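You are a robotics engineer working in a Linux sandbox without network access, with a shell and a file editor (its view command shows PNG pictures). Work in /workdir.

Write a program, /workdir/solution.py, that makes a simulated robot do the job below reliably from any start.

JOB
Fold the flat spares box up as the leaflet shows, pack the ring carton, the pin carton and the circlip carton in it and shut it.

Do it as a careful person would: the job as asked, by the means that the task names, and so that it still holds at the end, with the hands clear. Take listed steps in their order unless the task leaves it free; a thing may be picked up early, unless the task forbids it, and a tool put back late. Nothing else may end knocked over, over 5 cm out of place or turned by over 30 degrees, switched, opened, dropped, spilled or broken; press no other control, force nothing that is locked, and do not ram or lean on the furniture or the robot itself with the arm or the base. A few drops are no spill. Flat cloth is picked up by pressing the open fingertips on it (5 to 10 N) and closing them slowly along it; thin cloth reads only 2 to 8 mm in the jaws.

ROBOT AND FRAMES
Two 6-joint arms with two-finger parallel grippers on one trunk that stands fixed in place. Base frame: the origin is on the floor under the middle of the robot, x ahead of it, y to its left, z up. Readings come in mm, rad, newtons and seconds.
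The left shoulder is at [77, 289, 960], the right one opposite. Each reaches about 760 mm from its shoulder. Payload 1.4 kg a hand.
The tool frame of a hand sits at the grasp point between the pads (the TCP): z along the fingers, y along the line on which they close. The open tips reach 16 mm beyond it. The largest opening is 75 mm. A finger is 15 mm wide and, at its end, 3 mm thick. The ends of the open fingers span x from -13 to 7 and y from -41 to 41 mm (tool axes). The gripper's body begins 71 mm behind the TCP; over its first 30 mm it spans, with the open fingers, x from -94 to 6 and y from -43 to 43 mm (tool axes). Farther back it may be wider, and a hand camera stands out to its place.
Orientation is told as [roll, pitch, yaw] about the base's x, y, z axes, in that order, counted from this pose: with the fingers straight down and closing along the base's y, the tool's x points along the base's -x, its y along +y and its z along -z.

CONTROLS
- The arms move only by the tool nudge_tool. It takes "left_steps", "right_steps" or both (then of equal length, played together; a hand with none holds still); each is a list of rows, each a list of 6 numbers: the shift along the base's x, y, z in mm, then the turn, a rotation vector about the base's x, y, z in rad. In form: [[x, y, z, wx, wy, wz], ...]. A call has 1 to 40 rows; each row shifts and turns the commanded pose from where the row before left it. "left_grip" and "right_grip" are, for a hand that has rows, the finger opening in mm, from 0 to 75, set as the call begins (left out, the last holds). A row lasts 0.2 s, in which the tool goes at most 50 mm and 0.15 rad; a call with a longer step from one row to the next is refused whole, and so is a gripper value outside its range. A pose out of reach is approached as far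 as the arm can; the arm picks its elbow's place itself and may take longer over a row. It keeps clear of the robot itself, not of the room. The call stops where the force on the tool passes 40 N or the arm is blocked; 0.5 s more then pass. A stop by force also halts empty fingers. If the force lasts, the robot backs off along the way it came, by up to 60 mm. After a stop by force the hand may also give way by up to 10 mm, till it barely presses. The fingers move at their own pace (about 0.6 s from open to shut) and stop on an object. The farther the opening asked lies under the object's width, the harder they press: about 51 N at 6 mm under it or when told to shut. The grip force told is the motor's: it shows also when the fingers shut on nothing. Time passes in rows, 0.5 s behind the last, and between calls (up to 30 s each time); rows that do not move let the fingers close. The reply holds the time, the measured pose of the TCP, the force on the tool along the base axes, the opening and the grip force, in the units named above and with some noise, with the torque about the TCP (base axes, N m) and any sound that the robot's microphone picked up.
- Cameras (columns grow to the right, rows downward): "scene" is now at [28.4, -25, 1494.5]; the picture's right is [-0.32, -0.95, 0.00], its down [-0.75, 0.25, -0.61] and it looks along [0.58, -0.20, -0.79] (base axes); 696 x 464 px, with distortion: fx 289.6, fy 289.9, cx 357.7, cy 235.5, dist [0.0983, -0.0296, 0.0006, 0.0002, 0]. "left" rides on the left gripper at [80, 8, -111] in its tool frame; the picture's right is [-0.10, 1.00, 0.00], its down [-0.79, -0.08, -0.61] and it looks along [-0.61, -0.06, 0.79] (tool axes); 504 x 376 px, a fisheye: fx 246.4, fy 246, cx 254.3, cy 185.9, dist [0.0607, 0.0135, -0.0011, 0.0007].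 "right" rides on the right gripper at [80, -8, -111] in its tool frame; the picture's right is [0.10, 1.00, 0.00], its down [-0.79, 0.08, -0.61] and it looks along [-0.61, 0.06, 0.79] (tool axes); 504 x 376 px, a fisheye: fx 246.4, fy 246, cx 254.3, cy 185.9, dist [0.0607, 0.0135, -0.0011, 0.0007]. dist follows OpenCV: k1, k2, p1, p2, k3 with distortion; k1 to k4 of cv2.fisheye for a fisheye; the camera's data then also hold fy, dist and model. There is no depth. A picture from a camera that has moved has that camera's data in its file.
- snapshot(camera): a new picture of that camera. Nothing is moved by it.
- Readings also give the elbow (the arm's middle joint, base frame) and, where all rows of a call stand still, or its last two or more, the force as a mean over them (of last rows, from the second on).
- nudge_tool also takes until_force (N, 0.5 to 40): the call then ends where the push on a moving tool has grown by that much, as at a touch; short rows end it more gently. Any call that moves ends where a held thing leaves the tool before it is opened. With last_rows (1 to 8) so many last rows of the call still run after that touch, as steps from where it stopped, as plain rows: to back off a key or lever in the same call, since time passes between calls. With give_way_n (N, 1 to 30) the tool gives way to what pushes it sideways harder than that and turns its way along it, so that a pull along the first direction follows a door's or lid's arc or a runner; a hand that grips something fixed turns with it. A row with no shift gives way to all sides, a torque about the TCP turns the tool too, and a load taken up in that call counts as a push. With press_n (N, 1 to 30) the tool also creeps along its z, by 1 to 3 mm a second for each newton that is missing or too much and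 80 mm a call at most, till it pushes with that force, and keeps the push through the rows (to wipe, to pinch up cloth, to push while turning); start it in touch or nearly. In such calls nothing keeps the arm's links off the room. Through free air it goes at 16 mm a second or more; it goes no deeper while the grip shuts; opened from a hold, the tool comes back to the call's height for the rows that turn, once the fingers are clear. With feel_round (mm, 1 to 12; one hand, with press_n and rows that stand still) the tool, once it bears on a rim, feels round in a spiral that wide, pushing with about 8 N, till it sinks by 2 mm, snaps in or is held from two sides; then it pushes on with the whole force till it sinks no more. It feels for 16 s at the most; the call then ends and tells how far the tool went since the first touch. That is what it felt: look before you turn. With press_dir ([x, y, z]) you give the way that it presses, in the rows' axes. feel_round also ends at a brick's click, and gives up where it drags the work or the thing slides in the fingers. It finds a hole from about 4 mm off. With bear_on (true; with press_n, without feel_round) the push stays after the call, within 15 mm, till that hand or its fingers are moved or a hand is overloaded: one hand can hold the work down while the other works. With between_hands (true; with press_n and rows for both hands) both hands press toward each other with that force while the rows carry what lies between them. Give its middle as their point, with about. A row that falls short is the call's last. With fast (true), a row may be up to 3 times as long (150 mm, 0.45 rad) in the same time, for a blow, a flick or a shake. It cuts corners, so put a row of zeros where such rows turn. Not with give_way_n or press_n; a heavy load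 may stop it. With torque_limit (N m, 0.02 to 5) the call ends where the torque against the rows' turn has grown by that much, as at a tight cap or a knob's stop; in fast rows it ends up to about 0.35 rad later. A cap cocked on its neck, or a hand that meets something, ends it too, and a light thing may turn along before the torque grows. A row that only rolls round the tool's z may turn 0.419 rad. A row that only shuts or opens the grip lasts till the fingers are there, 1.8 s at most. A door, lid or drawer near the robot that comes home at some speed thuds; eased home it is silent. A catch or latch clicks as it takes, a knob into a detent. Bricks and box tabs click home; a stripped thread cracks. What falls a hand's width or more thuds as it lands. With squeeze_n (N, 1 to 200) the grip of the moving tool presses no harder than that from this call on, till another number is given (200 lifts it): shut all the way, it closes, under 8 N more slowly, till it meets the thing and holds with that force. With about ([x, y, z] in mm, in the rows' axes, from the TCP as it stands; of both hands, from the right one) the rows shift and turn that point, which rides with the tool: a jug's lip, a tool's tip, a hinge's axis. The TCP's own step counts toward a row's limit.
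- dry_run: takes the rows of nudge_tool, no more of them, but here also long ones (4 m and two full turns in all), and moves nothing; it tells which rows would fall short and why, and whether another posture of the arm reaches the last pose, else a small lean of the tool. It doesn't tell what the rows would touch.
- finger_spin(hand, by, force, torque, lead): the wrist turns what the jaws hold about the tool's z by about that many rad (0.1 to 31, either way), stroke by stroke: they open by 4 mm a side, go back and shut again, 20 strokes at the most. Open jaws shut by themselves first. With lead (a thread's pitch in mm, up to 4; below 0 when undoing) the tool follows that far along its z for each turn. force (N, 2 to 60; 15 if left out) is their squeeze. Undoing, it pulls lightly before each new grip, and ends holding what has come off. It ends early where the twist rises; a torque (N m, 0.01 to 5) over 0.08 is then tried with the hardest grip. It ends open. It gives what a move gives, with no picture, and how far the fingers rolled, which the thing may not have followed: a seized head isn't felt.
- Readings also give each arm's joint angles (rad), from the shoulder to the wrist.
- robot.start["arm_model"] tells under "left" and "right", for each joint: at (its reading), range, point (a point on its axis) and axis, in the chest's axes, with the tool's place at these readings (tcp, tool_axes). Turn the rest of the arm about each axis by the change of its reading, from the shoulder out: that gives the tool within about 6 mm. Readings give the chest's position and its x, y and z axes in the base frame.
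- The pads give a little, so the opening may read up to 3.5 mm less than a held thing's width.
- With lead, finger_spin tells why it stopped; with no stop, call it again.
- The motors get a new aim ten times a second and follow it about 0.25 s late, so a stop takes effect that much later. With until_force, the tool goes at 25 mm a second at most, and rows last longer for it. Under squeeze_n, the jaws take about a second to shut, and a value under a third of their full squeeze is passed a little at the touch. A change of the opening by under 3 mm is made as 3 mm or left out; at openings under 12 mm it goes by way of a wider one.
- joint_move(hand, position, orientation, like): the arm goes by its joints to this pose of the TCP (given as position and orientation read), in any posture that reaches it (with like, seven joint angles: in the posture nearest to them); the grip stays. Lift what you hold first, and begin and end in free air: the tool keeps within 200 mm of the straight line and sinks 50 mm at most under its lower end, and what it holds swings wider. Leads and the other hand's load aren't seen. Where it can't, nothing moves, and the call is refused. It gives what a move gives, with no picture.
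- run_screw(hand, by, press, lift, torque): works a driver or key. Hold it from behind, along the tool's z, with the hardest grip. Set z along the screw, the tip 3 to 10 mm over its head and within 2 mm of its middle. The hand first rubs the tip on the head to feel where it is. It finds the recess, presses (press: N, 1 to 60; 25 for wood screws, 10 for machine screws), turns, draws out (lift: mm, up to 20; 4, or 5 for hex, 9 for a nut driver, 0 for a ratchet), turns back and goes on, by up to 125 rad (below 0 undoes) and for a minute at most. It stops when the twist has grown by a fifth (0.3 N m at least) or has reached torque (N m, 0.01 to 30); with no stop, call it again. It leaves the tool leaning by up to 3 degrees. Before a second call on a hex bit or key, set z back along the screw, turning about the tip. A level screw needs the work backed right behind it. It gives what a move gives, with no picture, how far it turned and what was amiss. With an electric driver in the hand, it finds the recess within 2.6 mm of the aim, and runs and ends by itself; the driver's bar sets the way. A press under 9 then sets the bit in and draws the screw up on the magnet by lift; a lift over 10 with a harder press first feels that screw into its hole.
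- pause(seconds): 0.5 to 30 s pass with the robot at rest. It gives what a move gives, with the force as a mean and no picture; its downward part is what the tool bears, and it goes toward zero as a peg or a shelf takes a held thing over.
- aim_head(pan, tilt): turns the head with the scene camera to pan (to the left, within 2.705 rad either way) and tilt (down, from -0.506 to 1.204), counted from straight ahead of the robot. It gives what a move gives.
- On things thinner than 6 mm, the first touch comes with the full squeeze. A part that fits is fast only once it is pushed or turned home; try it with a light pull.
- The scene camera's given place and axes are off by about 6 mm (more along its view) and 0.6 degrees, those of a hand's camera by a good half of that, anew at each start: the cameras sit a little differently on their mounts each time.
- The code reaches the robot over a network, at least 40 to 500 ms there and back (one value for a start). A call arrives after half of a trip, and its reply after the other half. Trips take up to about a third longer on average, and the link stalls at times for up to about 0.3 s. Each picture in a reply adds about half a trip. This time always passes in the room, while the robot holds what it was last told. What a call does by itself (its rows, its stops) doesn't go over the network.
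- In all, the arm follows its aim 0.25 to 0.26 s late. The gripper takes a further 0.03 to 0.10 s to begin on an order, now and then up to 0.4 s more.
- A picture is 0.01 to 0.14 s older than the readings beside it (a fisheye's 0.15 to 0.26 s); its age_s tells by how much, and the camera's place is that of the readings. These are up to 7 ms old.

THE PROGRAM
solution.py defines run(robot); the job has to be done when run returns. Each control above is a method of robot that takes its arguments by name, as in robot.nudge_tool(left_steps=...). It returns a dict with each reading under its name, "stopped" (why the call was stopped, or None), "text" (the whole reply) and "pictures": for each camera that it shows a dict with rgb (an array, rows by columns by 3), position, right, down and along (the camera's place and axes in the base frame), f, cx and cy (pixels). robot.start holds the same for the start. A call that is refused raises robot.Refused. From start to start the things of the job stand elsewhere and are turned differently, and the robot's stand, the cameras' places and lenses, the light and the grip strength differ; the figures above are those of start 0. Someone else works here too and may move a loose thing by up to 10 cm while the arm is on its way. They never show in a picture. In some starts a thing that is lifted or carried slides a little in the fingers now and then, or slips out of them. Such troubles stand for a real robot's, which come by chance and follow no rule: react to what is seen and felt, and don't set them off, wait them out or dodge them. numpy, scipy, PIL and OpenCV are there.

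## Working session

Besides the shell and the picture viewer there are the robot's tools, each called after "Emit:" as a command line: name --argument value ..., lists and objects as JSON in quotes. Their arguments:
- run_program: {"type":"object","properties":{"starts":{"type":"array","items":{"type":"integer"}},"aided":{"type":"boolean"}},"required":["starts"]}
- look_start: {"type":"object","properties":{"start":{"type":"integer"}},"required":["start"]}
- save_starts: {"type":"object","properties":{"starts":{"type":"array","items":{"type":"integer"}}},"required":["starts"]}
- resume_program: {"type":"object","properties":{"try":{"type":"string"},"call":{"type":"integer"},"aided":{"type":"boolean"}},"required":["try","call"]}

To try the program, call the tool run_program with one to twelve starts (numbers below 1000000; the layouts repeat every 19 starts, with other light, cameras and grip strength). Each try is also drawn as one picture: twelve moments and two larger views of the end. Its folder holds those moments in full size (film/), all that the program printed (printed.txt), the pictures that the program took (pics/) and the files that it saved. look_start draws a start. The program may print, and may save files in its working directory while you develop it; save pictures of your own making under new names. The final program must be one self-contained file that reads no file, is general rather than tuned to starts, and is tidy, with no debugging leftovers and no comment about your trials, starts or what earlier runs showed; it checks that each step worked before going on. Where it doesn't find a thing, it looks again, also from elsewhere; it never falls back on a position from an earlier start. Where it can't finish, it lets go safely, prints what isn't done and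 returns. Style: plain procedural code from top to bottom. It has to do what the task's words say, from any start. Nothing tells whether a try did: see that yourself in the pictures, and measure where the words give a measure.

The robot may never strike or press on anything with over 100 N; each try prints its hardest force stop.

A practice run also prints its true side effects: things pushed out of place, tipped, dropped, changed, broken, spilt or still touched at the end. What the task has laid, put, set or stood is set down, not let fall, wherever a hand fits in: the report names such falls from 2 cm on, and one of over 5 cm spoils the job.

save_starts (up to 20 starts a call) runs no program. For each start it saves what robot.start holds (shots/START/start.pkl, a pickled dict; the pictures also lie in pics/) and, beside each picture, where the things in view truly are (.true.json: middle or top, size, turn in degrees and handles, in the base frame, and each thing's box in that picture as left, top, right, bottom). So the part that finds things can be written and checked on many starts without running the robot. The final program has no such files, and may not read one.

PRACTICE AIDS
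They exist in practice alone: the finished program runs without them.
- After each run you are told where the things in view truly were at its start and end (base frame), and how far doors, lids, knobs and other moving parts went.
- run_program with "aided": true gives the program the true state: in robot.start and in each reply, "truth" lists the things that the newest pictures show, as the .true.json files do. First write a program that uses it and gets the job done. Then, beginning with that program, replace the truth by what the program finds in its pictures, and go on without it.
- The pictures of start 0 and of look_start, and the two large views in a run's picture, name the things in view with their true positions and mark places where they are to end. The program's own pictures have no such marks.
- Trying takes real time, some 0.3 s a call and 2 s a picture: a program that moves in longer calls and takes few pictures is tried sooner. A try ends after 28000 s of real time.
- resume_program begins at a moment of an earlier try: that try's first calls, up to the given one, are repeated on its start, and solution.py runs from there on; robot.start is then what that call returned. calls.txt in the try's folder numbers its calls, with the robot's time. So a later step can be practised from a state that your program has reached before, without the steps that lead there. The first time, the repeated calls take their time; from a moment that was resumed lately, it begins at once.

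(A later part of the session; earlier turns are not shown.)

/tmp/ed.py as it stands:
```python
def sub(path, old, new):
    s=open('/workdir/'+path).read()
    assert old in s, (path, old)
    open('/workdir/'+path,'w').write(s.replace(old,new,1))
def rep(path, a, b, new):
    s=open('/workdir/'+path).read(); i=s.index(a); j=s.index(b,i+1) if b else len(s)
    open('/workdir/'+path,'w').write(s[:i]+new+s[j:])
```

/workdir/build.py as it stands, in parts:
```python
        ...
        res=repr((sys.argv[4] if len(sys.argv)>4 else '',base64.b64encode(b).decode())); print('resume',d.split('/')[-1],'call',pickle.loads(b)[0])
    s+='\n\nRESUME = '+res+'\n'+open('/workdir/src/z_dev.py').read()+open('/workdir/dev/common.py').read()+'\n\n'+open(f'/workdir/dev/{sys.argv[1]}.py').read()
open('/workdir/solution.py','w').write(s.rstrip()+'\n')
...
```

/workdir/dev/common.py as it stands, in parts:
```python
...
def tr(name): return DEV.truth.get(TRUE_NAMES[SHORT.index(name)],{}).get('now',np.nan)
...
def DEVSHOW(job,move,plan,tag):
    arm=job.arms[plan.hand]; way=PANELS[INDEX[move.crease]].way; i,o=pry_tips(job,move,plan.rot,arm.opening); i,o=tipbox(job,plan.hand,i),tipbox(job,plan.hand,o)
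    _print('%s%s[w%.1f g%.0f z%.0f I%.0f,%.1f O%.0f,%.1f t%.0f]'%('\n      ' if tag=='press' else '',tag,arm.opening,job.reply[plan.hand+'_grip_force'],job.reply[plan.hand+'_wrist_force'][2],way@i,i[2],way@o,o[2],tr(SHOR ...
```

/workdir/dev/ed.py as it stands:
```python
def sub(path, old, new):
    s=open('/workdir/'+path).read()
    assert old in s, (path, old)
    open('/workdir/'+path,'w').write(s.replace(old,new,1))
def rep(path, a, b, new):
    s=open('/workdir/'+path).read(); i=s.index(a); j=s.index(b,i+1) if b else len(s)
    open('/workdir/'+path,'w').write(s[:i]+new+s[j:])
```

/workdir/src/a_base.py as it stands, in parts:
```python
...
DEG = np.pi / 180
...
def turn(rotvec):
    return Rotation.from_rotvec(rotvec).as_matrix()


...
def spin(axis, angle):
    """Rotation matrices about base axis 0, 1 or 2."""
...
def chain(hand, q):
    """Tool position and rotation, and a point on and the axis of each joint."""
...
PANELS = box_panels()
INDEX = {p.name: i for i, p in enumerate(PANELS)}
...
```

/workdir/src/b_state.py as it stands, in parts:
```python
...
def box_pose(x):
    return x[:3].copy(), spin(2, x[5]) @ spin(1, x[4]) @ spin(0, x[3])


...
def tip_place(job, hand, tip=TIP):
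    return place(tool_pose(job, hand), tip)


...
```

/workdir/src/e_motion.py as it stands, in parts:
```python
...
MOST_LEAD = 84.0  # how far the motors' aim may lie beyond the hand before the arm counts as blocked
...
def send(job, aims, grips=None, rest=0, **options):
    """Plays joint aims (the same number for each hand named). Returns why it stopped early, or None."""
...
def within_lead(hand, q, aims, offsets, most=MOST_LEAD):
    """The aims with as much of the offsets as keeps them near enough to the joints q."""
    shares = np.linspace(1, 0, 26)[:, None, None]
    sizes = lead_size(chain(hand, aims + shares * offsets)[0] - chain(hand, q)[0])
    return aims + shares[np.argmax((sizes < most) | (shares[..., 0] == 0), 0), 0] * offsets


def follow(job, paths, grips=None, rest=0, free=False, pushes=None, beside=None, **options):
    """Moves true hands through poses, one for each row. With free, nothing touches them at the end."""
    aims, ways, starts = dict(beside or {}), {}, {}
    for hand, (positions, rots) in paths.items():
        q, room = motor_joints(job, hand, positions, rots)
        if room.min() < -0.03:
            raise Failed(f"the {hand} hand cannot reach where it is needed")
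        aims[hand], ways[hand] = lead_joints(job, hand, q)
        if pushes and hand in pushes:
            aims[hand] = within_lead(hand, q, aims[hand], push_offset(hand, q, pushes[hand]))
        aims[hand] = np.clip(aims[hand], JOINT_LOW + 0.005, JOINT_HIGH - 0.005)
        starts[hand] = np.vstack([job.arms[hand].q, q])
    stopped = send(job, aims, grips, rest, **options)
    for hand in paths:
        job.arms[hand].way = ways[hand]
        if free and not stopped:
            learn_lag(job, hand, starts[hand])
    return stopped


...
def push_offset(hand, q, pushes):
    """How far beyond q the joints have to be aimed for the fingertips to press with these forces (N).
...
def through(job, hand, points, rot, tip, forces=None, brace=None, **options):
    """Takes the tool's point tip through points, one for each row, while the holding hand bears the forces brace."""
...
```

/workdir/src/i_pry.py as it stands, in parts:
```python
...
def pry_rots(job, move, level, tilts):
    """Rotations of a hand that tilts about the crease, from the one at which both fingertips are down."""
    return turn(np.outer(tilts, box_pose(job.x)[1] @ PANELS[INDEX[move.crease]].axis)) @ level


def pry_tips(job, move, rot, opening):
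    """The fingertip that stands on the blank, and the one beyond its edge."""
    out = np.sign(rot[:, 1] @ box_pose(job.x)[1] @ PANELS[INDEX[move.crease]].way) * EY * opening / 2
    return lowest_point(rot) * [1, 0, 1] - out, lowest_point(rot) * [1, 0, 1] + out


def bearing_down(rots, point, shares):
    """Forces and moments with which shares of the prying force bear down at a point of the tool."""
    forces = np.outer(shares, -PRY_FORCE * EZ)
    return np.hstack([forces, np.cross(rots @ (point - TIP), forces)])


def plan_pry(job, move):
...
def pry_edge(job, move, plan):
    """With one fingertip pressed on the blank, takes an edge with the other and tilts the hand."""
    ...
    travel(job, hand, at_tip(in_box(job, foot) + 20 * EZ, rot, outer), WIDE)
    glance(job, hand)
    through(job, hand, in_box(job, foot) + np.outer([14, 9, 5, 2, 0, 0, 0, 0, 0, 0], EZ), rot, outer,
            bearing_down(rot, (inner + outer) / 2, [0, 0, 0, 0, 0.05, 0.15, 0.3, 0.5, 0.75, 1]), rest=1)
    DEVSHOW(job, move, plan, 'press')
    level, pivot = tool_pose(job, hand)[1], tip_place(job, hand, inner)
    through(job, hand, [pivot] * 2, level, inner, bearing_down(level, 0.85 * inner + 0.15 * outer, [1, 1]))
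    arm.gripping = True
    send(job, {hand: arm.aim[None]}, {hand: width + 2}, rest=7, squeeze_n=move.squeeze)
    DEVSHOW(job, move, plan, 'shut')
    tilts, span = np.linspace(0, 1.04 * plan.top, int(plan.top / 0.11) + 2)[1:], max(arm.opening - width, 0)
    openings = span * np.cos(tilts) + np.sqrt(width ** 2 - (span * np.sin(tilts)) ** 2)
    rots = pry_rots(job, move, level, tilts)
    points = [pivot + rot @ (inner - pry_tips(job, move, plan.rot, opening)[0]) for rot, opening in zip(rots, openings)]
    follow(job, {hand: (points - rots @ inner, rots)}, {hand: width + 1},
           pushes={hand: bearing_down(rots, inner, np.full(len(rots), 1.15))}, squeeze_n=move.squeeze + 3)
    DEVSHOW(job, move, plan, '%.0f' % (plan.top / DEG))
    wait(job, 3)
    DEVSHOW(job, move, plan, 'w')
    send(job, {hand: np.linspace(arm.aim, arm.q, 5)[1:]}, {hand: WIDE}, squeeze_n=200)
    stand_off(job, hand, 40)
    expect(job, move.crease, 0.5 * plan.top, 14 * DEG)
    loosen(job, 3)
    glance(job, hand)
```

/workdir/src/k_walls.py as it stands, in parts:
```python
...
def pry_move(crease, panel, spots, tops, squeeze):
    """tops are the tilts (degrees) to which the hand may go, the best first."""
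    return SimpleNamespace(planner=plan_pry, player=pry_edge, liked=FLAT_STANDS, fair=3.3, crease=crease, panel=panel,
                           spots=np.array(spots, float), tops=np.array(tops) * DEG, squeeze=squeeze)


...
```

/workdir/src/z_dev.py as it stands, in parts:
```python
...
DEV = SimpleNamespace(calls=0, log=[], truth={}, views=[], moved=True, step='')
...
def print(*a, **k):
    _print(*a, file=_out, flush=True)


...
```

Emit:
resume_program --try "081_start37" --call 261 --aided true

```text
start 37: the program ran to its end; ended at 682 s after 16 calls; force stops 0; side effects: none; picture: runs/083_start37/film.png
truly, at the start (base frame, mm): flat spares box middle [338.0, 138.0, 741.0], turned 24.0 degrees; ring carton middle [473.0, -67.0, 749.0], turned -132.0 degrees; flat spares box inside top [338.0, 140.0, 743.0], turned 24.0 degrees; pin carton middle [530.0, -123.0, 750.0], turned 74.0 degrees; circlip carton middle [567.0, -29.0, 749.0], turned 55.0 degrees; flat spares box back wall middle [300.0, 226.0, 741.0], turned to -0.0 degrees (shut 90.0, open 0.0); flat spares box right back ear middle [410.0, 274.0, 741.0], turned to 0.0 degrees (shut 90.0, open 0.0); flat spares box right side middle [449.0, 187.0, 741.0], turned to 0.0 degrees (shut 90.0, open 0.0); flat spares box lid middle [263.0, 309.0, 741.0], turned to -0.0 degrees (shut 90.0, open 0.0); flat spares box left back ear middle [190.0, 177.0, 741.0], turned to 0.0 degrees (shut 90.0, open 0.0); flat spares box right lid wing middle [363.0, 356.0, 741.0], turned to 0.0 degrees (shut 90.0, open 0.0); flat spares box front wall middle [377.0, 51.0, 741.0], turned to -0.0 degrees (shut 90.0, open 0.0); flat spares box left side middle [228.0, 90.0, 741.0],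 turned to 0.0 degrees (shut 90.0, open 0.0); flat spares box right front ear middle [488.0, 98.0, 741.0], turned to -0.0 degrees (shut 90.0, open 0.0); flat spares box wall top middle [388.0, 26.0, 741.0], turned to -0.0 degrees (shut 90.0, open 0.0); flat spares box left lid wing middle [161.0, 267.0, 741.0], turned to 0.0 degrees (shut 90.0, open 0.0)
truly, at the end (base frame, mm): flat spares box middle [368.0, 133.0, 742.0], turned 22.0 degrees; ring carton middle [473.0, -67.0, 749.0], turned -132.0 degrees; flat spares box inside top [367.0, 135.0, 743.0], turned 22.0 degrees; pin carton middle [530.0, -123.0, 750.0], turned 74.0 degrees; circlip carton middle [567.0, -29.0, 749.0], turned 55.0 degrees; flat spares box lid flap middle [265.0, 385.0, 742.0], turned to 0.0 degrees (shut 90.0, open 0.0); flat spares box lid middle [297.0, 306.0, 741.0], turned to 0.0 degrees (shut 90.0, open 0.0); leaflet middle [532.0, 431.0, 873.0], turned -46.0 degrees; flat spares box right lid wing middle [398.0, 350.0, 742.0], turned to 0.2 degrees (shut 90.0, open 0.0); flat spares box right back ear middle [411.0, 229.0, 771.0], turned to 81.8 degrees (shut 90.0, open 0.0); flat spares box back wall middle [332.0, 222.0, 742.0], turned to -0.0 degrees (shut 90.0, open 0.0); flat spares box left lid wing middle [194.0, 267.0, 742.0], turned to 0.1 degrees (shut 90.0, open 0.0); flat spares box left back ear middle [269.0, 175.0, 770.0], turned to 72.1 degrees (shut 90.0, open 0.0); flat spares box right side middle [463.0, 172.0, 765.0], turned to 75.8 degrees (shut 90.0, open 0.0); flat spares box left side middle [274.0, 95.0, 765.0], turned to 79.4 degrees (shut 90.0, open 0.0); flat spares box right front ear middle [467.0, 89.0, 772.0], turned to 69.8 degrees (shut 90.0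, open 0.0)
truly, parts that move: flat spares box back wall turns from 90 (shut) to 0 (open) degrees: -0 at the start, -0 to -0 on the way, -0 at the end; flat spares box right back ear turns from 90 (shut) to 0 (open) degrees: 0 at the start, 0 to 82 on the way, 81.8 at the end; flat spares box right side turns from 90 (shut) to 0 (open) degrees: 0 at the start, 0 to 75.8 on the way, 75.8 at the end; flat spares box lid turns from 90 (shut) to 0 (open) degrees: -0 at the start, -0 to -0 on the way, 0 at the end; flat spares box left back ear turns from 90 (shut) to 0 (open) degrees: 0 at the start, 0 to 72.3 on the way, 72.1 at the end; flat spares box right lid wing turns from 90 (shut) to 0 (open) degrees: 0 at the start, 0 to 0.2 on the way, 0.2 at the end; flat spares box front wall turns from 90 (shut) to 0 (open) degrees: -0 at the start, -0 to -0 on the way, 0 at the end; flat spares box left side turns from 90 (shut) to 0 (open) degrees: 0 at the start, 0 to 79.4 on the way, 79.4 at the end
```

```bash
cd /workdir && ./p "" 420; ./build.py pry1 081_start37 308
```

```text
== 083_start37
--- raise_front at call 261, clock 643
 261 >> pry inner: l 0.0/1.1 at [ -15. -171.] z [   0.   -0. -100.] hold [0, 0] [ -0.   0. 100.] var 0.0 0s
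 263 l 64/70 box 367 134 y22 (-4 +0 +0) s- 79 fe- 76 be- 72 s+ 76 fe+ 70 be+ 82/79
      press[w74.9 g0 z27 I103,1.5 O177,-1.3 t1] shut[w67.3 g14 z27 I105,2.1 O173,-0.7 t1] 22[w53.6 g0 z19 I110,2.7 O160,22.2 t1] w[w52.6 g0 z18 I110,2.3 O159,21.6 t1]  275 l 74/76 44/46 44/44 box 368 133 y22 (-4 +1 +0)
--- end at call 275, clock 672
resume 081_start37 call 308
```

Emit:
resume_program --try "081_start37" --call 308 --aided true

```text
start 37: the program ran to its end; ended at 793 s after 16 calls; force stops 0; side effects: none; picture: runs/084_start37/film.png
truly, at the start (base frame, mm): flat spares box middle [338.0, 138.0, 741.0], turned 24.0 degrees; ring carton middle [473.0, -67.0, 749.0], turned -132.0 degrees; flat spares box inside top [338.0, 140.0, 743.0], turned 24.0 degrees; pin carton middle [530.0, -123.0, 750.0], turned 74.0 degrees; circlip carton middle [567.0, -29.0, 749.0], turned 55.0 degrees; flat spares box back wall middle [300.0, 226.0, 741.0], turned to -0.0 degrees (shut 90.0, open 0.0); flat spares box right back ear middle [410.0, 274.0, 741.0], turned to 0.0 degrees (shut 90.0, open 0.0); flat spares box right side middle [449.0, 187.0, 741.0], turned to 0.0 degrees (shut 90.0, open 0.0); flat spares box lid middle [263.0, 309.0, 741.0], turned to -0.0 degrees (shut 90.0, open 0.0); flat spares box left back ear middle [190.0, 177.0, 741.0], turned to 0.0 degrees (shut 90.0, open 0.0); flat spares box right lid wing middle [363.0, 356.0, 741.0], turned to 0.0 degrees (shut 90.0, open 0.0); flat spares box front wall middle [377.0, 51.0, 741.0], turned to -0.0 degrees (shut 90.0, open 0.0); flat spares box left side middle [228.0, 90.0, 741.0], turned to 0.0 degrees (shut 90.0, open 0.0); flat spares box right front ear middle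 [488.0, 98.0, 741.0], turned to -0.0 degrees (shut 90.0, open 0.0); flat spares box wall top middle [388.0, 26.0, 741.0], turned to -0.0 degrees (shut 90.0, open 0.0); flat spares box left lid wing middle [161.0, 267.0, 741.0], turned to 0.0 degrees (shut 90.0, open 0.0)
truly, at the end (base frame, mm): flat spares box middle [368.0, 132.0, 742.0], turned 22.0 degrees; ring carton middle [473.0, -67.0, 749.0], turned -132.0 degrees; flat spares box inside top [368.0, 134.0, 743.0], turned 22.0 degrees; pin carton middle [530.0, -123.0, 750.0], turned 74.0 degrees; circlip carton middle [567.0, -29.0, 749.0], turned 55.0 degrees; flat spares box lid flap middle [266.0, 384.0, 742.0], turned to 0.0 degrees (shut 90.0, open 0.0); flat spares box lid middle [298.0, 304.0, 741.0], turned to 0.0 degrees (shut 90.0, open 0.0); leaflet middle [532.0, 431.0, 873.0], turned -46.0 degrees; flat spares box right lid wing middle [399.0, 349.0, 742.0], turned to 0.2 degrees (shut 90.0, open 0.0); flat spares box right back ear middle [412.0, 228.0, 771.0], turned to 81.7 degrees (shut 90.0, open 0.0); flat spares box back wall middle [332.0, 221.0, 742.0], turned to -0.0 degrees (shut 90.0, open 0.0); flat spares box left lid wing middle [195.0, 266.0, 742.0], turned to 0.1 degrees (shut 90.0, open 0.0); flat spares box left back ear middle [269.0, 174.0, 770.0], turned to 72.0 degrees (shut 90.0, open 0.0); flat spares box right side middle [463.0, 171.0, 765.0], turned to 75.8 degrees (shut 90.0, open 0.0); flat spares box left side middle [275.0, 94.0, 765.0], turned to 79.3 degrees (shut 90.0, open 0.0); flat spares box right front ear middle [469.0, 88.0, 771.0], turned to 68.6 degrees (shut 90.0, open 0.0)
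truly, parts that move: flat spares box back wall turns from 90 (shut) to 0 (open) degrees: -0 at the start, -0 to -0 on the way, -0 at the end; flat spares box right back ear turns from 90 (shut) to 0 (open) degrees: 0 at the start, 0 to 82 on the way, 81.7 at the end; flat spares box right side turns from 90 (shut) to 0 (open) degrees: 0 at the start, 0 to 75.8 on the way, 75.8 at the end; flat spares box lid turns from 90 (shut) to 0 (open) degrees: -0 at the start, -0 to -0 on the way, 0 at the end; flat spares box left back ear turns from 90 (shut) to 0 (open) degrees: 0 at the start, 0 to 72.3 on the way, 72 at the end; flat spares box right lid wing turns from 90 (shut) to 0 (open) degrees: 0 at the start, 0 to 0.2 on the way, 0.2 at the end; flat spares box front wall turns from 90 (shut) to 0 (open) degrees: -0 at the start, -0 to 10.7 on the way, 0 at the end; flat spares box left side turns from 90 (shut) to 0 (open) degrees: 0 at the start, 0 to 79.4 on the way, 79.3 at the end
```

```bash
cd /workdir && ./p "" 420
```

```text
== 084_start37
--- raise_front at call 308, clock 754
 308 >> pry inner: l 0.0/1.1 at [ -15. -171.] z [   0.   -0. -100.] hold [0, 0] [ -0.   0. 100.] var 0.0 0s
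 310 l 64/69 box 368 133 y22 (-4 +0 +0) s- 79 fe- 76/79 be- 72 s+ 76 fe+ 69 be+ 82/78
      press[w74.9 g0 z26 I101,1.3 O176,-1.7 t1] shut[w68.4 g13 z27 I103,1.5 O171,-1.5 t1] 22[w51.5 g0 z19 I109,2.6 O157,21.6 t1] w[w51.5 g0 z18 I109,2.7 O157,21.5 t1]  322 l 75/77 44/46 44/44 box 368 132 y22 (-4 +0 +1)
--- end at call 322, clock 783
```

```bash
cd /workdir && python3 - <<'E'
import sys; sys.path.insert(0,'dev')
from ed import *
sub('src/i_pry.py','''    follow(job, {hand: (points - rots @ inner, rots)}, {hand: width + 1},
           pushes={hand: bearing_down(rots, inner, np.full(len(rots), 1.15))}, squeeze_n=move.squeeze + 3)''','''    pushes = bearing_down(rots, inner, np.ones(len(rots)))
    pushes[:, :3] -= 5 * box_pose(job.x)[1] @ PANELS[INDEX[move.crease]].way
    follow(job, {hand: (points - rots @ inner, rots)}, {hand: width + 1}, pushes={hand: pushes}, squeeze_n=move.squeeze + 1)''')
sub('src/i_pry.py','''    send(job, {hand: arm.aim[None]}, {hand: width + 2}, rest=7, squeeze_n=move.squeeze)
''','''    send(job, {hand: arm.aim[None]}, {hand: width + 2}, rest=7, squeeze_n=move.squeeze)
    pushes = bearing_down(level, 0.7 * inner + 0.3 * outer, [1, 1])
    pushes[:, :3] -= 5 * box_pose(job.x)[1] @ PANELS[INDEX[move.crease]].way
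    through(job, hand, [tip_place(job, hand, inner)] * 2, level, inner, pushes)
''')
sub('dev/common.py',"[w%.1f g%.0f z%.0f I","[w%.1f g%.0f z%.0f L%s I")
sub('dev/common.py',"job.reply[plan.hand+'_wrist_force'][2],","job.reply[plan.hand+'_wrist_force'][2],(chain(plan.hand,arm.aim)[0]-chain(plan.hand,arm.q)[0]).round(),")
E
./build.py pry1 081_start37 261
```

```text
resume 081_start37 call 261
```

Emit:
resume_program --try "081_start37" --call 261 --aided true

```text
start 37: the program ran to its end; ended at 683 s after 17 calls; force stops 0; side effects: none; picture: runs/085_start37/film.png
truly, at the start (base frame, mm): flat spares box middle [338.0, 138.0, 741.0], turned 24.0 degrees; ring carton middle [473.0, -67.0, 749.0], turned -132.0 degrees; flat spares box inside top [338.0, 140.0, 743.0], turned 24.0 degrees; pin carton middle [530.0, -123.0, 750.0], turned 74.0 degrees; circlip carton middle [567.0, -29.0, 749.0], turned 55.0 degrees; flat spares box back wall middle [300.0, 226.0, 741.0], turned to -0.0 degrees (shut 90.0, open 0.0); flat spares box right back ear middle [410.0, 274.0, 741.0], turned to 0.0 degrees (shut 90.0, open 0.0); flat spares box right side middle [449.0, 187.0, 741.0], turned to 0.0 degrees (shut 90.0, open 0.0); flat spares box lid middle [263.0, 309.0, 741.0], turned to -0.0 degrees (shut 90.0, open 0.0); flat spares box left back ear middle [190.0, 177.0, 741.0], turned to 0.0 degrees (shut 90.0, open 0.0); flat spares box right lid wing middle [363.0, 356.0, 741.0], turned to 0.0 degrees (shut 90.0, open 0.0); flat spares box front wall middle [377.0, 51.0, 741.0], turned to -0.0 degrees (shut 90.0, open 0.0); flat spares box left side middle [228.0, 90.0, 741.0], turned to 0.0 degrees (shut 90.0, open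 0.0); flat spares box right front ear middle [488.0, 98.0, 741.0], turned to -0.0 degrees (shut 90.0, open 0.0); flat spares box wall top middle [388.0, 26.0, 741.0], turned to -0.0 degrees (shut 90.0, open 0.0); flat spares box left lid wing middle [161.0, 267.0, 741.0], turned to 0.0 degrees (shut 90.0, open 0.0)
truly, at the end (base frame, mm): flat spares box middle [363.0, 143.0, 742.0], turned 22.0 degrees; ring carton middle [473.0, -67.0, 749.0], turned -132.0 degrees; flat spares box inside top [362.0, 145.0, 743.0], turned 22.0 degrees; pin carton middle [530.0, -123.0, 750.0], turned 74.0 degrees; circlip carton middle [567.0, -29.0, 749.0], turned 55.0 degrees; flat spares box lid flap middle [260.0, 395.0, 742.0], turned to 0.0 degrees (shut 90.0, open 0.0); flat spares box lid middle [293.0, 316.0, 741.0], turned to 0.0 degrees (shut 90.0, open 0.0); leaflet middle [532.0, 431.0, 873.0], turned -46.0 degrees; flat spares box right lid wing middle [393.0, 360.0, 742.0], turned to 0.2 degrees (shut 90.0, open 0.0); flat spares box right back ear middle [407.0, 239.0, 771.0], turned to 81.9 degrees (shut 90.0, open 0.0); flat spares box back wall middle [327.0, 232.0, 742.0], turned to -0.0 degrees (shut 90.0, open 0.0); flat spares box left back ear middle [264.0, 186.0, 770.0], turned to 72.2 degrees (shut 90.0, open 0.0); flat spares box left lid wing middle [190.0, 277.0, 742.0], turned to 0.1 degrees (shut 90.0, open 0.0); flat spares box right side middle [458.0, 182.0, 765.0], turned to 75.8 degrees (shut 90.0, open 0.0); flat spares box left side middle [270.0, 105.0, 765.0], turned to 79.3 degrees (shut 90.0, open 0.0); flat spares box right front ear middle [463.0, 100.0, 772.0], turned to 69.9 degrees (shut 90.0, open 0.0)
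truly, parts that move: flat spares box back wall turns from 90 (shut) to 0 (open) degrees: -0 at the start, -0 to -0 on the way, -0 at the end; flat spares box right back ear turns from 90 (shut) to 0 (open) degrees: 0 at the start, 0 to 82 on the way, 81.9 at the end; flat spares box right side turns from 90 (shut) to 0 (open) degrees: 0 at the start, 0 to 75.8 on the way, 75.8 at the end; flat spares box lid turns from 90 (shut) to 0 (open) degrees: -0 at the start, -0 to -0 on the way, 0 at the end; flat spares box left back ear turns from 90 (shut) to 0 (open) degrees: 0 at the start, 0 to 72.3 on the way, 72.2 at the end; flat spares box right lid wing turns from 90 (shut) to 0 (open) degrees: 0 at the start, 0 to 0.2 on the way, 0.2 at the end; flat spares box front wall turns from 90 (shut) to 0 (open) degrees: -0 at the start, -0 to -0 on the way, 0 at the end; flat spares box left side turns from 90 (shut) to 0 (open) degrees: 0 at the start, 0 to 79.4 on the way, 79.3 at the end
```

```bash
cd /workdir && ./p "" 420
```

```text
== 085_start37
--- raise_front at call 261, clock 643
 261 >> pry inner: l 0.0/1.1 at [ -15. -171.] z [   0.   -0. -100.] hold [0, 0] [ -0.   0. 100.] var 0.0 0s
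 263 l 63/69 box 367 134 y22 (-4 +0 +0) s- 79 fe- 76 be- 72 s+ 76 fe+ 70 be+ 82/79
      press[w74.9 g0 z27 L[-31.  35. -80.] I101,1.4 O176,-1.6 t1] shut[w68.0 g13 z19 L[-36.  49. -58.] I101,0.5 O169,-1.9 t2] 22[w52.6 g0 z14 L[-42.  43. -46.] I95,2.8 O145,19.5 t1] w[w52.6 g0 z14 L[-41.  43. -46.] I95,2.8 O145,19.5 t1]  276 l 75/77 43/45 41/43 box 363 143 y22 (-3 -0 +0)
--- end at call 276, clock 673
```

```bash
cd /workdir && grep -h "stopped" runs/081_*/out.txt | grep -v "held thing" | cut -c1-200; grep -B4 "force on the tool\|passed" runs/081_start20/out.txt | cut -c1-200 | head; python3 - <<'E'
import sys; sys.path.insert(0,'dev')
from ed import *
rep('src/i_pry.py','''    pushes = bearing_down(level, 0.7 * inner + 0.3 * outer, [1, 1])''','''    DEVSHOW(job, move, plan, 'shut')''','')
rep('src/i_pry.py','    tilts, span =','    send(job, {hand: np.linspace(arm.aim, arm.q, 5)','''    tilts = 1.04 * plan.top * np.clip(np.arange(-1, 22) / (plan.top / 0.09 + 1), 0, 1)
    span = max(arm.opening - width, 0)
    openings = span * np.cos(tilts) + np.sqrt(width ** 2 - (span * np.sin(tilts)) ** 2)
    rots = pry_rots(job, move, level, tilts)
    points = [pivot + rot @ (inner - pry_tips(job, move, plan.rot, opening)[0]) for rot, opening in zip(rots, openings)]
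    follow(job, {hand: (points - rots @ inner, rots)}, {hand: width + 1}, surge=60, squeeze_n=move.squeeze + 1,
           pushes={hand: bearing_down(rots, inner, np.full(len(rots), 1.1))})
    DEVSHOW(job, move, plan, '%.0f' % (plan.top / DEG))
''')
sub('src/e_motion.py','''def follow(job, paths, grips=None, rest=0, free=False, pushes=None, beside=None, **options):
    """Moves true hands through poses, one for each row. With free, nothing touches them at the end."""''','''def follow(job, paths, grips=None, rest=0, free=False, pushes=None, beside=None, surge=0, **options):
    """Moves true hands through poses, one for each row. With free, nothing touches them at the end.

    Till the last rows, the pushes may take a lead that is greater by surge.
    """''')
sub('src/e_motion.py','''            aims[hand] = within_lead(hand, q, aims[hand], push_offset(hand, q, pushes[hand]))''','''            most = MOST_LEAD + surge * np.clip(np.arange(len(q))[::-1] / 3, 0, 1)
            aims[hand] = within_lead(hand, q, aims[hand], push_offset(hand, q, pushes[hand]), most)''')
E
sed -n 40,75p src/i_pry.py; ./build.py pry1 081_start37 261
```

```text
   [495] stopped in row 5 (right hand): the force on the tool passed its limit at 40 N (the readings are from after the stop); the commanded pose is now the measured one
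 495 !! the right hand was stopped at the box  fr 58 rim 53 in 67
 463 >> roll inner: r 1.2/2.2 at 12 z [ 26.  -0. -97.] hold [ 0. 40.] [ 14. -58. -80.] var 1.5 1s
 469 r 62/94 76/80 129/132 box 433 123 y-1 (-3 -3 +0) fe- 84/90 fe+ 84/93 rim 51/59 in 60/52
       pushed 76% 7.6 N  s- 92 fe- 114 s+ 92 fe+ 114 fr 83
 489 r 46/46 box 433 124 y-1 (-2 -4 +0) s- 88 fe- 90 s+ 88 fe+ 90 fr 90 rim 70/78 in 108/101
   [495] stopped in row 5 (right hand): the force on the tool passed its limit at 40 N (the readings are from after the stop); the commanded pose is now the measured one


def pry_edge(job, move, plan):
    """With one fingertip pressed on the blank, takes an edge with the other and tilts the hand."""
    hand, arm, width = plan.hand, job.arms[plan.hand], lever(move.crease, plan.at)
    if arm.holds is not None:
        stand_off(job, hand)
    park(job, OTHER[hand])
    inner, outer = pry_tips(job, move, plan.rot, WIDE)
    rot = pry_rots(job, move, plan.rot, [-HALF_CARD * 2 / WIDE])[0]
    foot = [*plan.at, -HALF_CARD] + PRY_GAP * PANELS[INDEX[move.crease]].way
    travel(job, hand, at_tip(in_box(job, foot) + 20 * EZ, rot, outer), WIDE)
    glance(job, hand)
    through(job, hand, in_box(job, foot) + np.outer([14, 9, 5, 2, 0, 0, 0, 0, 0, 0], EZ), rot, outer,
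            bearing_down(rot, (inner + outer) / 2, [0, 0, 0, 0, 0.05, 0.15, 0.3, 0.5, 0.75, 1]), rest=1)
    DEVSHOW(job, move, plan, 'press')
    level, pivot = tool_pose(job, hand)[1], tip_place(job, hand, inner)
    through(job, hand, [pivot] * 2, level, inner, bearing_down(level, 0.85 * inner + 0.15 * outer, [1, 1]))
    arm.gripping = True
    send(job, {hand: arm.aim[None]}, {hand: width + 2}, rest=7, squeeze_n=move.squeeze)
    DEVSHOW(job, move, plan, 'shut')
    tilts = 1.04 * plan.top * np.clip(np.arange(-1, 22) / (plan.top / 0.09 + 1), 0, 1)
    span = max(arm.opening - width, 0)
    openings = span * np.cos(tilts) + np.sqrt(width ** 2 - (span * np.sin(tilts)) ** 2)
    rots = pry_rots(job, move, level, tilts)
    points = [pivot + rot @ (inner - pry_tips(job, move, plan.rot, opening)[0]) for rot, opening in zip(rots, openings)]
    follow(job, {hand: (points - rots @ inner, rots)}, {hand: width + 1}, surge=60, squeeze_n=move.squeeze + 1,
           pushes={hand: bearing_down(rots, inner, np.full(len(rots), 1.1))})
    DEVSHOW(job, move, plan, '%.0f' % (plan.top / DEG))
    send(job, {hand: np.linspace(arm.aim, arm.q, 5)[1:]}, {hand: WIDE}, squeeze_n=200)
    stand_off(job, hand, 40)
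    expect(job, move.crease, 0.5 * plan.top, 14 * DEG)
    loosen(job, 3)
    glance(job, hand)


resume 081_start37 call 261
```

Emit:
resume_program --try "081_start37" --call 261 --aided true

```text
start 37: the program ran to its end; ended at 681 s after 15 calls; force stops 0; side effects: none; picture: runs/086_start37/film.png
truly, at the start (base frame, mm): flat spares box middle [338.0, 138.0, 741.0], turned 24.0 degrees; ring carton middle [473.0, -67.0, 749.0], turned -132.0 degrees; flat spares box inside top [338.0, 140.0, 743.0], turned 24.0 degrees; pin carton middle [530.0, -123.0, 750.0], turned 74.0 degrees; circlip carton middle [567.0, -29.0, 749.0], turned 55.0 degrees; flat spares box back wall middle [300.0, 226.0, 741.0], turned to -0.0 degrees (shut 90.0, open 0.0); flat spares box right back ear middle [410.0, 274.0, 741.0], turned to 0.0 degrees (shut 90.0, open 0.0); flat spares box right side middle [449.0, 187.0, 741.0], turned to 0.0 degrees (shut 90.0, open 0.0); flat spares box lid middle [263.0, 309.0, 741.0], turned to -0.0 degrees (shut 90.0, open 0.0); flat spares box left back ear middle [190.0, 177.0, 741.0], turned to 0.0 degrees (shut 90.0, open 0.0); flat spares box right lid wing middle [363.0, 356.0, 741.0], turned to 0.0 degrees (shut 90.0, open 0.0); flat spares box front wall middle [377.0, 51.0, 741.0], turned to -0.0 degrees (shut 90.0, open 0.0); flat spares box left side middle [228.0, 90.0, 741.0], turned to 0.0 degrees (shut 90.0, open 0.0); flat spares box right front ear middle [488.0, 98.0, 741.0], turned to -0.0 degrees (shut 90.0, open 0.0); flat spares box wall top middle [388.0, 26.0, 741.0], turned to -0.0 degrees (shut 90.0, open 0.0); flat spares box left lid wing middle [161.0, 267.0, 741.0], turned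 to 0.0 degrees (shut 90.0, open 0.0)
truly, at the end (base frame, mm): flat spares box middle [368.0, 133.0, 742.0], turned 22.0 degrees; ring carton middle [473.0, -67.0, 749.0], turned -132.0 degrees; flat spares box inside top [367.0, 134.0, 743.0], turned 22.0 degrees; pin carton middle [530.0, -123.0, 750.0], turned 74.0 degrees; circlip carton middle [567.0, -29.0, 749.0], turned 55.0 degrees; flat spares box lid flap middle [266.0, 385.0, 742.0], turned to 0.0 degrees (shut 90.0, open 0.0); flat spares box lid middle [298.0, 305.0, 741.0], turned to 0.0 degrees (shut 90.0, open 0.0); leaflet middle [532.0, 431.0, 873.0], turned -46.0 degrees; flat spares box right lid wing middle [399.0, 349.0, 742.0], turned to 0.2 degrees (shut 90.0, open 0.0); flat spares box right back ear middle [412.0, 228.0, 771.0], turned to 81.9 degrees (shut 90.0, open 0.0); flat spares box back wall middle [332.0, 221.0, 742.0], turned to -0.0 degrees (shut 90.0, open 0.0); flat spares box left lid wing middle [195.0, 267.0, 742.0], turned to 0.1 degrees (shut 90.0, open 0.0); flat spares box left back ear middle [269.0, 175.0, 770.0], turned to 72.2 degrees (shut 90.0, open 0.0); flat spares box right side middle [463.0, 171.0, 765.0], turned to 75.8 degrees (shut 90.0, open 0.0); flat spares box left side middle [275.0, 95.0, 765.0], turned to 79.4 degrees (shut 90.0, open 0.0); flat spares box right front ear middle [468.0, 89.0, 772.0], turned to 69.8 degrees (shut 90.0, open 0.0)
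truly, parts that move: flat spares box back wall turns from 90 (shut) to 0 (open) degrees: -0 at the start, -0 to -0 on the way, -0 at the end; flat spares box right back ear turns from 90 (shut) to 0 (open) degrees: 0 at the start, 0 to 82 on the way, 81.9 at the end; flat spares box right side turns from 90 (shut) to 0 (open) degrees: 0 at the start, 0 to 75.8 on the way, 75.8 at the end; flat spares box lid turns from 90 (shut) to 0 (open) degrees: -0 at the start, -0 to -0 on the way, 0 at the end; flat spares box left back ear turns from 90 (shut) to 0 (open) degrees: 0 at the start, 0 to 72.3 on the way, 72.2 at the end; flat spares box right lid wing turns from 90 (shut) to 0 (open) degrees: 0 at the start, 0 to 0.2 on the way, 0.2 at the end; flat spares box front wall turns from 90 (shut) to 0 (open) degrees: -0 at the start, -0 to -0 on the way, -0 at the end; flat spares box left side turns from 90 (shut) to 0 (open) degrees: 0 at the start, 0 to 79.4 on the way, 79.4 at the end
```

```bash
cd /workdir && ./p "" 420
```

```text
== 086_start37
--- raise_front at call 261, clock 643
 261 >> pry inner: l 0.0/1.1 at [ -15. -171.] z [   0.   -0. -100.] hold [0, 0] [ -0.   0. 100.] var 0.0 0s
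 263 l 65/71 box 367 134 y22 (-4 +0 +0) s- 79 fe- 76 be- 72 s+ 76 fe+ 70 be+ 82/79
      press[w74.5 g0 z27 L[-32.  35. -80.] I102,1.6 O177,-1.2 t1] shut[w68.4 g13 z27 L[-22.  20. -79.] I104,1.8 O172,-1.0 t1] 22[w51.1 g0 z18 L[-44.  51. -59.] I109,2.5 O157,20.9 t1]  274 l 75/76 45/46 43/44 box 368 133 y22 (-4 -0 +0)
--- end at call 274, clock 671
```

```bash
cd /workdir && python3 - <<'E'
import sys; sys.path.insert(0,'dev')
from ed import *
sub('src/i_pry.py','0.85 * inner + 0.15 * outer','DEV.share_in * inner + (1 - DEV.share_in) * outer')
E
cat > dev/pry1.py <<'E'
def raise_front(job):
    for sq,share,yaw,lean in ((9,.85,0,0),(12,.4,0,0),(12,.6,3,0),(12,.6,-3,0),(12,.6,0,3),(12,.6,0,-3),(19,.85,0,0)):
        DEV.share_in=share; m=pry_move("rim","inner",[(-15,-170.6)],[22],sq); p=plan_pry(job,m); B=box_pose(job.x)[1]
        p.rot=spin(2,yaw*DEG)@turn(lean*DEG*B[:,1])@p.rot
        print('variant',sq,share,yaw,lean,p.hand)
        pry_edge(job,m,p)
        if tr('rim')>3: break
DEV_STEPS=[('raise_front',raise_front)]
E
./build.py pry1 081_start37 261
```

```text
resume 081_start37 call 261
```

Emit:
resume_program --try "081_start37" --call 261 --aided true

```text
start 37: the program ran to its end; ended at 689 s after 16 calls; force stops 0; side effects: none; picture: runs/087_start37/film.png
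truly, at the start (base frame, mm): flat spares box middle [338.0, 138.0, 741.0], turned 24.0 degrees; ring carton middle [473.0, -67.0, 749.0], turned -132.0 degrees; flat spares box inside top [338.0, 140.0, 743.0], turned 24.0 degrees; pin carton middle [530.0, -123.0, 750.0], turned 74.0 degrees; circlip carton middle [567.0, -29.0, 749.0], turned 55.0 degrees; flat spares box back wall middle [300.0, 226.0, 741.0], turned to -0.0 degrees (shut 90.0, open 0.0); flat spares box right back ear middle [410.0, 274.0, 741.0], turned to 0.0 degrees (shut 90.0, open 0.0); flat spares box right side middle [449.0, 187.0, 741.0], turned to 0.0 degrees (shut 90.0, open 0.0); flat spares box lid middle [263.0, 309.0, 741.0], turned to -0.0 degrees (shut 90.0, open 0.0); flat spares box left back ear middle [190.0, 177.0, 741.0], turned to 0.0 degrees (shut 90.0, open 0.0); flat spares box right lid wing middle [363.0, 356.0, 741.0], turned to 0.0 degrees (shut 90.0, open 0.0); flat spares box front wall middle [377.0, 51.0, 741.0], turned to -0.0 degrees (shut 90.0, open 0.0); flat spares box left side middle [228.0, 90.0, 741.0], turned to 0.0 degrees (shut 90.0, open 0.0); flat spares box right front ear middle [488.0, 98.0, 741.0], turned to -0.0 degrees (shut 90.0, open 0.0); flat spares box wall top middle [388.0, 26.0, 741.0], turned to -0.0 degrees (shut 90.0, open 0.0); flat spares box left lid wing middle [161.0, 267.0, 741.0], turned to 0.0 degrees (shut 90.0, open 0.0)
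truly, at the end (base frame, mm): flat spares box middle [367.0, 132.0, 742.0], turned 22.0 degrees; ring carton middle [473.0, -67.0, 749.0], turned -132.0 degrees; flat spares box inside top [367.0, 133.0, 743.0], turned 22.0 degrees; pin carton middle [530.0, -123.0, 750.0], turned 74.0 degrees; circlip carton middle [567.0, -29.0, 749.0], turned 55.0 degrees; flat spares box lid flap middle [265.0, 384.0, 742.0], turned to 0.0 degrees (shut 90.0, open 0.0); flat spares box lid middle [297.0, 304.0, 741.0], turned to 0.0 degrees (shut 90.0, open 0.0); leaflet middle [532.0, 431.0, 873.0], turned -46.0 degrees; flat spares box right lid wing middle [398.0, 348.0, 742.0], turned to 0.2 degrees (shut 90.0, open 0.0); flat spares box right back ear middle [411.0, 227.0, 771.0], turned to 81.9 degrees (shut 90.0, open 0.0); flat spares box back wall middle [331.0, 220.0, 742.0], turned to -0.0 degrees (shut 90.0, open 0.0); flat spares box left lid wing middle [194.0, 265.0, 742.0], turned to 0.1 degrees (shut 90.0, open 0.0); flat spares box left back ear middle [268.0, 174.0, 770.0], turned to 72.2 degrees (shut 90.0, open 0.0); flat spares box right side middle [462.0, 170.0, 765.0], turned to 75.8 degrees (shut 90.0, open 0.0); flat spares box left side middle [274.0, 93.0, 765.0], turned to 78.9 degrees (shut 90.0, open 0.0); flat spares box right front ear middle [467.0, 88.0, 772.0], turned to 69.9 degrees (shut 90.0, open 0.0)
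truly, parts that move: flat spares box back wall turns from 90 (shut) to 0 (open) degrees: -0 at the start, -0 to -0 on the way, -0 at the end; flat spares box right back ear turns from 90 (shut) to 0 (open) degrees: 0 at the start, 0 to 82 on the way, 81.9 at the end; flat spares box right side turns from 90 (shut) to 0 (open) degrees: 0 at the start, 0 to 75.8 on the way, 75.8 at the end; flat spares box lid turns from 90 (shut) to 0 (open) degrees: -0 at the start, -0 to -0 on the way, 0 at the end; flat spares box left back ear turns from 90 (shut) to 0 (open) degrees: 0 at the start, 0 to 72.3 on the way, 72.2 at the end; flat spares box right lid wing turns from 90 (shut) to 0 (open) degrees: 0 at the start, 0 to 0.2 on the way, 0.2 at the end; flat spares box front wall turns from 90 (shut) to 0 (open) degrees: -0 at the start, -0 to -0 on the way, 0 at the end; flat spares box left side turns from 90 (shut) to 0 (open) degrees: 0 at the start, 0 to 79.4 on the way, 78.9 at the end
```

```bash
cd /workdir && ./p "" 420 'variant|press' | sed 's/L\[[^]]*\] //g' | cut -c1-150
```

```text
== 087_start37
variant 9 0.85 0 0 right
      press[w74.5 g0 z27 I103,0.5 O178,-1.8 t1] shut[w69.8 g6 z26 I105,0.7 O174,-1.7 t1] 22[w65.9 g11 z28 I105,2.8 O166,26.5 t18]  275 r 78/81 102/104
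```

```bash
cd /workdir && sed -i 's/m=pry_move("rim","inner",\[(-15,-170.6)\],\[22\],sq);/m=front_move(job,0); m.squeeze=sq;/' dev/pry1.py && ./build.py pry1 081_start37 261
```

```text
resume 081_start37 call 261
```

Emit:
resume_program --try "081_start37" --call 261 --aided true

```text
start 37: the program ran to its end; ended at 680 s after 14 calls; force stops 0; side effects: none; picture: runs/088_start37/film.png
truly, at the start (base frame, mm): flat spares box middle [338.0, 138.0, 741.0], turned 24.0 degrees; ring carton middle [473.0, -67.0, 749.0], turned -132.0 degrees; flat spares box inside top [338.0, 140.0, 743.0], turned 24.0 degrees; pin carton middle [530.0, -123.0, 750.0], turned 74.0 degrees; circlip carton middle [567.0, -29.0, 749.0], turned 55.0 degrees; flat spares box back wall middle [300.0, 226.0, 741.0], turned to -0.0 degrees (shut 90.0, open 0.0); flat spares box right back ear middle [410.0, 274.0, 741.0], turned to 0.0 degrees (shut 90.0, open 0.0); flat spares box right side middle [449.0, 187.0, 741.0], turned to 0.0 degrees (shut 90.0, open 0.0); flat spares box lid middle [263.0, 309.0, 741.0], turned to -0.0 degrees (shut 90.0, open 0.0); flat spares box left back ear middle [190.0, 177.0, 741.0], turned to 0.0 degrees (shut 90.0, open 0.0); flat spares box right lid wing middle [363.0, 356.0, 741.0], turned to 0.0 degrees (shut 90.0, open 0.0); flat spares box front wall middle [377.0, 51.0, 741.0], turned to -0.0 degrees (shut 90.0, open 0.0); flat spares box left side middle [228.0, 90.0, 741.0], turned to 0.0 degrees (shut 90.0, open 0.0); flat spares box right front ear middle [488.0, 98.0, 741.0], turned to -0.0 degrees (shut 90.0, open 0.0); flat spares box wall top middle [388.0, 26.0, 741.0], turned to -0.0 degrees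 (shut 90.0, open 0.0); flat spares box left lid wing middle [161.0, 267.0, 741.0], turned to 0.0 degrees (shut 90.0, open 0.0)
truly, at the end (base frame, mm): flat spares box middle [367.0, 132.0, 742.0], turned 22.0 degrees; ring carton middle [473.0, -67.0, 749.0], turned -132.0 degrees; flat spares box inside top [367.0, 133.0, 743.0], turned 22.0 degrees; pin carton middle [530.0, -123.0, 750.0], turned 74.0 degrees; circlip carton middle [567.0, -29.0, 749.0], turned 55.0 degrees; flat spares box left front ear middle [328.0, 34.0, 770.0], turned to 76.4 degrees (shut 90.0, open 0.0); flat spares box inner wall middle [424.0, -7.0, 743.0], turned to -1.2 degrees (shut 90.0, open 0.0); flat spares box wall top middle [414.0, 18.0, 742.0], turned to 3.0 degrees (shut 90.0, open 0.0); flat spares box front wall middle [404.0, 43.0, 741.0], turned to 0.0 degrees (shut 90.0, open 0.0); flat spares box right front ear middle [467.0, 88.0, 772.0], turned to 69.9 degrees (shut 90.0, open 0.0); flat spares box left side middle [274.0, 93.0, 765.0], turned to 79.4 degrees (shut 90.0, open 0.0); flat spares box right side middle [462.0, 170.0, 765.0], turned to 75.8 degrees (shut 90.0, open 0.0); flat spares box left back ear middle [269.0, 174.0, 770.0], turned to 72.2 degrees (shut 90.0, open 0.0); flat spares box back wall middle [331.0, 220.0, 742.0], turned to -0.0 degrees (shut 90.0, open 0.0); flat spares box right back ear middle [411.0, 227.0, 771.0], turned to 81.9 degrees (shut 90.0, open 0.0); flat spares box lid flap middle [265.0, 384.0, 742.0], turned to 0.0 degrees (shut 90.0, open 0.0)
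truly, parts that move: flat spares box back wall turns from 90 (shut) to 0 (open) degrees: -0 at the start, -0 to -0 on the way, -0 at the end; flat spares box right back ear turns from 90 (shut) to 0 (open) degrees: 0 at the start, 0 to 82 on the way, 81.9 at the end; flat spares box right side turns from 90 (shut) to 0 (open) degrees: 0 at the start, 0 to 75.8 on the way, 75.8 at the end; flat spares box lid turns from 90 (shut) to 0 (open) degrees: -0 at the start, -0 to -0 on the way, 0 at the end; flat spares box left back ear turns from 90 (shut) to 0 (open) degrees: 0 at the start, 0 to 72.3 on the way, 72.2 at the end; flat spares box right lid wing turns from 90 (shut) to 0 (open) degrees: 0 at the start, 0 to 0.2 on the way, 0.2 at the end; flat spares box front wall turns from 90 (shut) to 0 (open) degrees: -0 at the start, -0 to -0 on the way, 0 at the end; flat spares box left side turns from 90 (shut) to 0 (open) degrees: 0 at the start, 0 to 79.4 on the way, 79.4 at the end
```

```bash
cd /workdir && ./p "" 420 'variant|press' | sed 's/L\[[^]]*\] //g' | cut -c1-150
```

```text
== 088_start37
variant 9 0.85 0 0 right
      press[w74.9 g0 z26 I103,0.7 O178,-1.8 t1] shut[w72.7 g6 z26 I103,0.4 O176,-2.1 t1] 22[w66.2 g6 z26 I104,3.6 O166,26.4 t17]  275 r 80/81 104/106 
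```

```bash
cd /workdir && sed -i 's/DEV.share_in=share;/DEV.share_in=share; job.tried=[];/' dev/pry1.py && ./build.py pry1 081_start37 261
```

```text
resume 081_start37 call 261
```

Emit:
resume_program --try "081_start37" --call 261 --aided true

```text
start 37: the program ran to its end; ended at 744 s after 41 calls; force stops 0; side effects: none; picture: runs/089_start37/film.png
truly, at the start (base frame, mm): flat spares box middle [338.0, 138.0, 741.0], turned 24.0 degrees; ring carton middle [473.0, -67.0, 749.0], turned -132.0 degrees; flat spares box inside top [338.0, 140.0, 743.0], turned 24.0 degrees; pin carton middle [530.0, -123.0, 750.0], turned 74.0 degrees; circlip carton middle [567.0, -29.0, 749.0], turned 55.0 degrees; flat spares box back wall middle [300.0, 226.0, 741.0], turned to -0.0 degrees (shut 90.0, open 0.0); flat spares box right back ear middle [410.0, 274.0, 741.0], turned to 0.0 degrees (shut 90.0, open 0.0); flat spares box right side middle [449.0, 187.0, 741.0], turned to 0.0 degrees (shut 90.0, open 0.0); flat spares box lid middle [263.0, 309.0, 741.0], turned to -0.0 degrees (shut 90.0, open 0.0); flat spares box left back ear middle [190.0, 177.0, 741.0], turned to 0.0 degrees (shut 90.0, open 0.0); flat spares box right lid wing middle [363.0, 356.0, 741.0], turned to 0.0 degrees (shut 90.0, open 0.0); flat spares box front wall middle [377.0, 51.0, 741.0], turned to -0.0 degrees (shut 90.0, open 0.0); flat spares box left side middle [228.0, 90.0, 741.0], turned to 0.0 degrees (shut 90.0, open 0.0); flat spares box right front ear middle [488.0, 98.0, 741.0], turned to -0.0 degrees (shut 90.0, open 0.0); flat spares box wall top middle [388.0, 26.0, 741.0], turned to -0.0 degrees (shut 90.0, open 0.0); flat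 spares box left lid wing middle [161.0, 267.0, 741.0], turned to 0.0 degrees (shut 90.0, open 0.0)
truly, at the end (base frame, mm): flat spares box middle [369.0, 130.0, 742.0], turned 22.0 degrees; ring carton middle [473.0, -67.0, 749.0], turned -132.0 degrees; flat spares box inside top [369.0, 131.0, 743.0], turned 22.0 degrees; pin carton middle [530.0, -123.0, 750.0], turned 74.0 degrees; circlip carton middle [567.0, -29.0, 749.0], turned 55.0 degrees; flat spares box lid flap middle [266.0, 382.0, 742.0], turned to 0.0 degrees (shut 90.0, open 0.0); flat spares box lid middle [299.0, 302.0, 741.0], turned to 0.0 degrees (shut 90.0, open 0.0); leaflet middle [532.0, 431.0, 873.0], turned -46.0 degrees; flat spares box right lid wing middle [399.0, 347.0, 742.0], turned to 0.2 degrees (shut 90.0, open 0.0); flat spares box right back ear middle [413.0, 225.0, 771.0], turned to 81.7 degrees (shut 90.0, open 0.0); flat spares box back wall middle [333.0, 218.0, 742.0], turned to -0.0 degrees (shut 90.0, open 0.0); flat spares box left lid wing middle [196.0, 263.0, 742.0], turned to 0.1 degrees (shut 90.0, open 0.0); flat spares box left back ear middle [270.0, 172.0, 770.0], turned to 72.0 degrees (shut 90.0, open 0.0); flat spares box right side middle [464.0, 169.0, 765.0], turned to 75.8 degrees (shut 90.0, open 0.0); flat spares box left side middle [276.0, 91.0, 765.0], turned to 79.3 degrees (shut 90.0, open 0.0); flat spares box right front ear middle [469.0, 86.0, 772.0], turned to 69.7 degrees (shut 90.0, open 0.0)
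truly, parts that move: flat spares box back wall turns from 90 (shut) to 0 (open) degrees: -0 at the start, -0 to -0 on the way, -0 at the end; flat spares box right back ear turns from 90 (shut) to 0 (open) degrees: 0 at the start, 0 to 82 on the way, 81.7 at the end; flat spares box right side turns from 90 (shut) to 0 (open) degrees: 0 at the start, 0 to 75.8 on the way, 75.8 at the end; flat spares box lid turns from 90 (shut) to 0 (open) degrees: -0 at the start, -0 to -0 on the way, 0 at the end; flat spares box left back ear turns from 90 (shut) to 0 (open) degrees: 0 at the start, 0 to 72.3 on the way, 72 at the end; flat spares box right lid wing turns from 90 (shut) to 0 (open) degrees: 0 at the start, 0 to 0.2 on the way, 0.2 at the end; flat spares box front wall turns from 90 (shut) to 0 (open) degrees: -0 at the start, -0 to -0 on the way, 0 at the end; flat spares box left side turns from 90 (shut) to 0 (open) degrees: 0 at the start, 0 to 79.4 on the way, 79.3 at the end
```

```bash
cd /workdir && ./p "" 420 'variant|press' | sed 's/L\[[^]]*\] //g' | cut -c1-150
```

```text
== 089_start37
variant 9 0.85 0 0 left
      press[w74.9 g0 z26 I102,1.1 O177,-1.8 t1] shut[w67.3 g10 z27 I104,1.0 O171,-2.1 t1] 22[w60.5 g7 z19 I108,2.1 O164,24.3 t17]  274 l 74/76 45/46 4
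variant 12 0.4 0 0 left
      press[w74.9 g0 z25 I101,1.0 O176,-1.9 t3] shut[w68.0 g10 z24 I103,0.8 O171,-2.1 t3] 22[w52.9 g0 z18 I107,2.7 O157,21.6 t3]  287 l 74/76 45/46 43
variant 12 0.6 3 0 left
      press[w74.5 g0 z26 I104,1.9 O178,-0.7 t3] shut[w67.7 g10 z26 I105,1.4 O173,-1.4 t3] 22[w50.8 g0 z18 I107,2.7 O155,20.5 t4]  300 l 85/85 45/47 44
```

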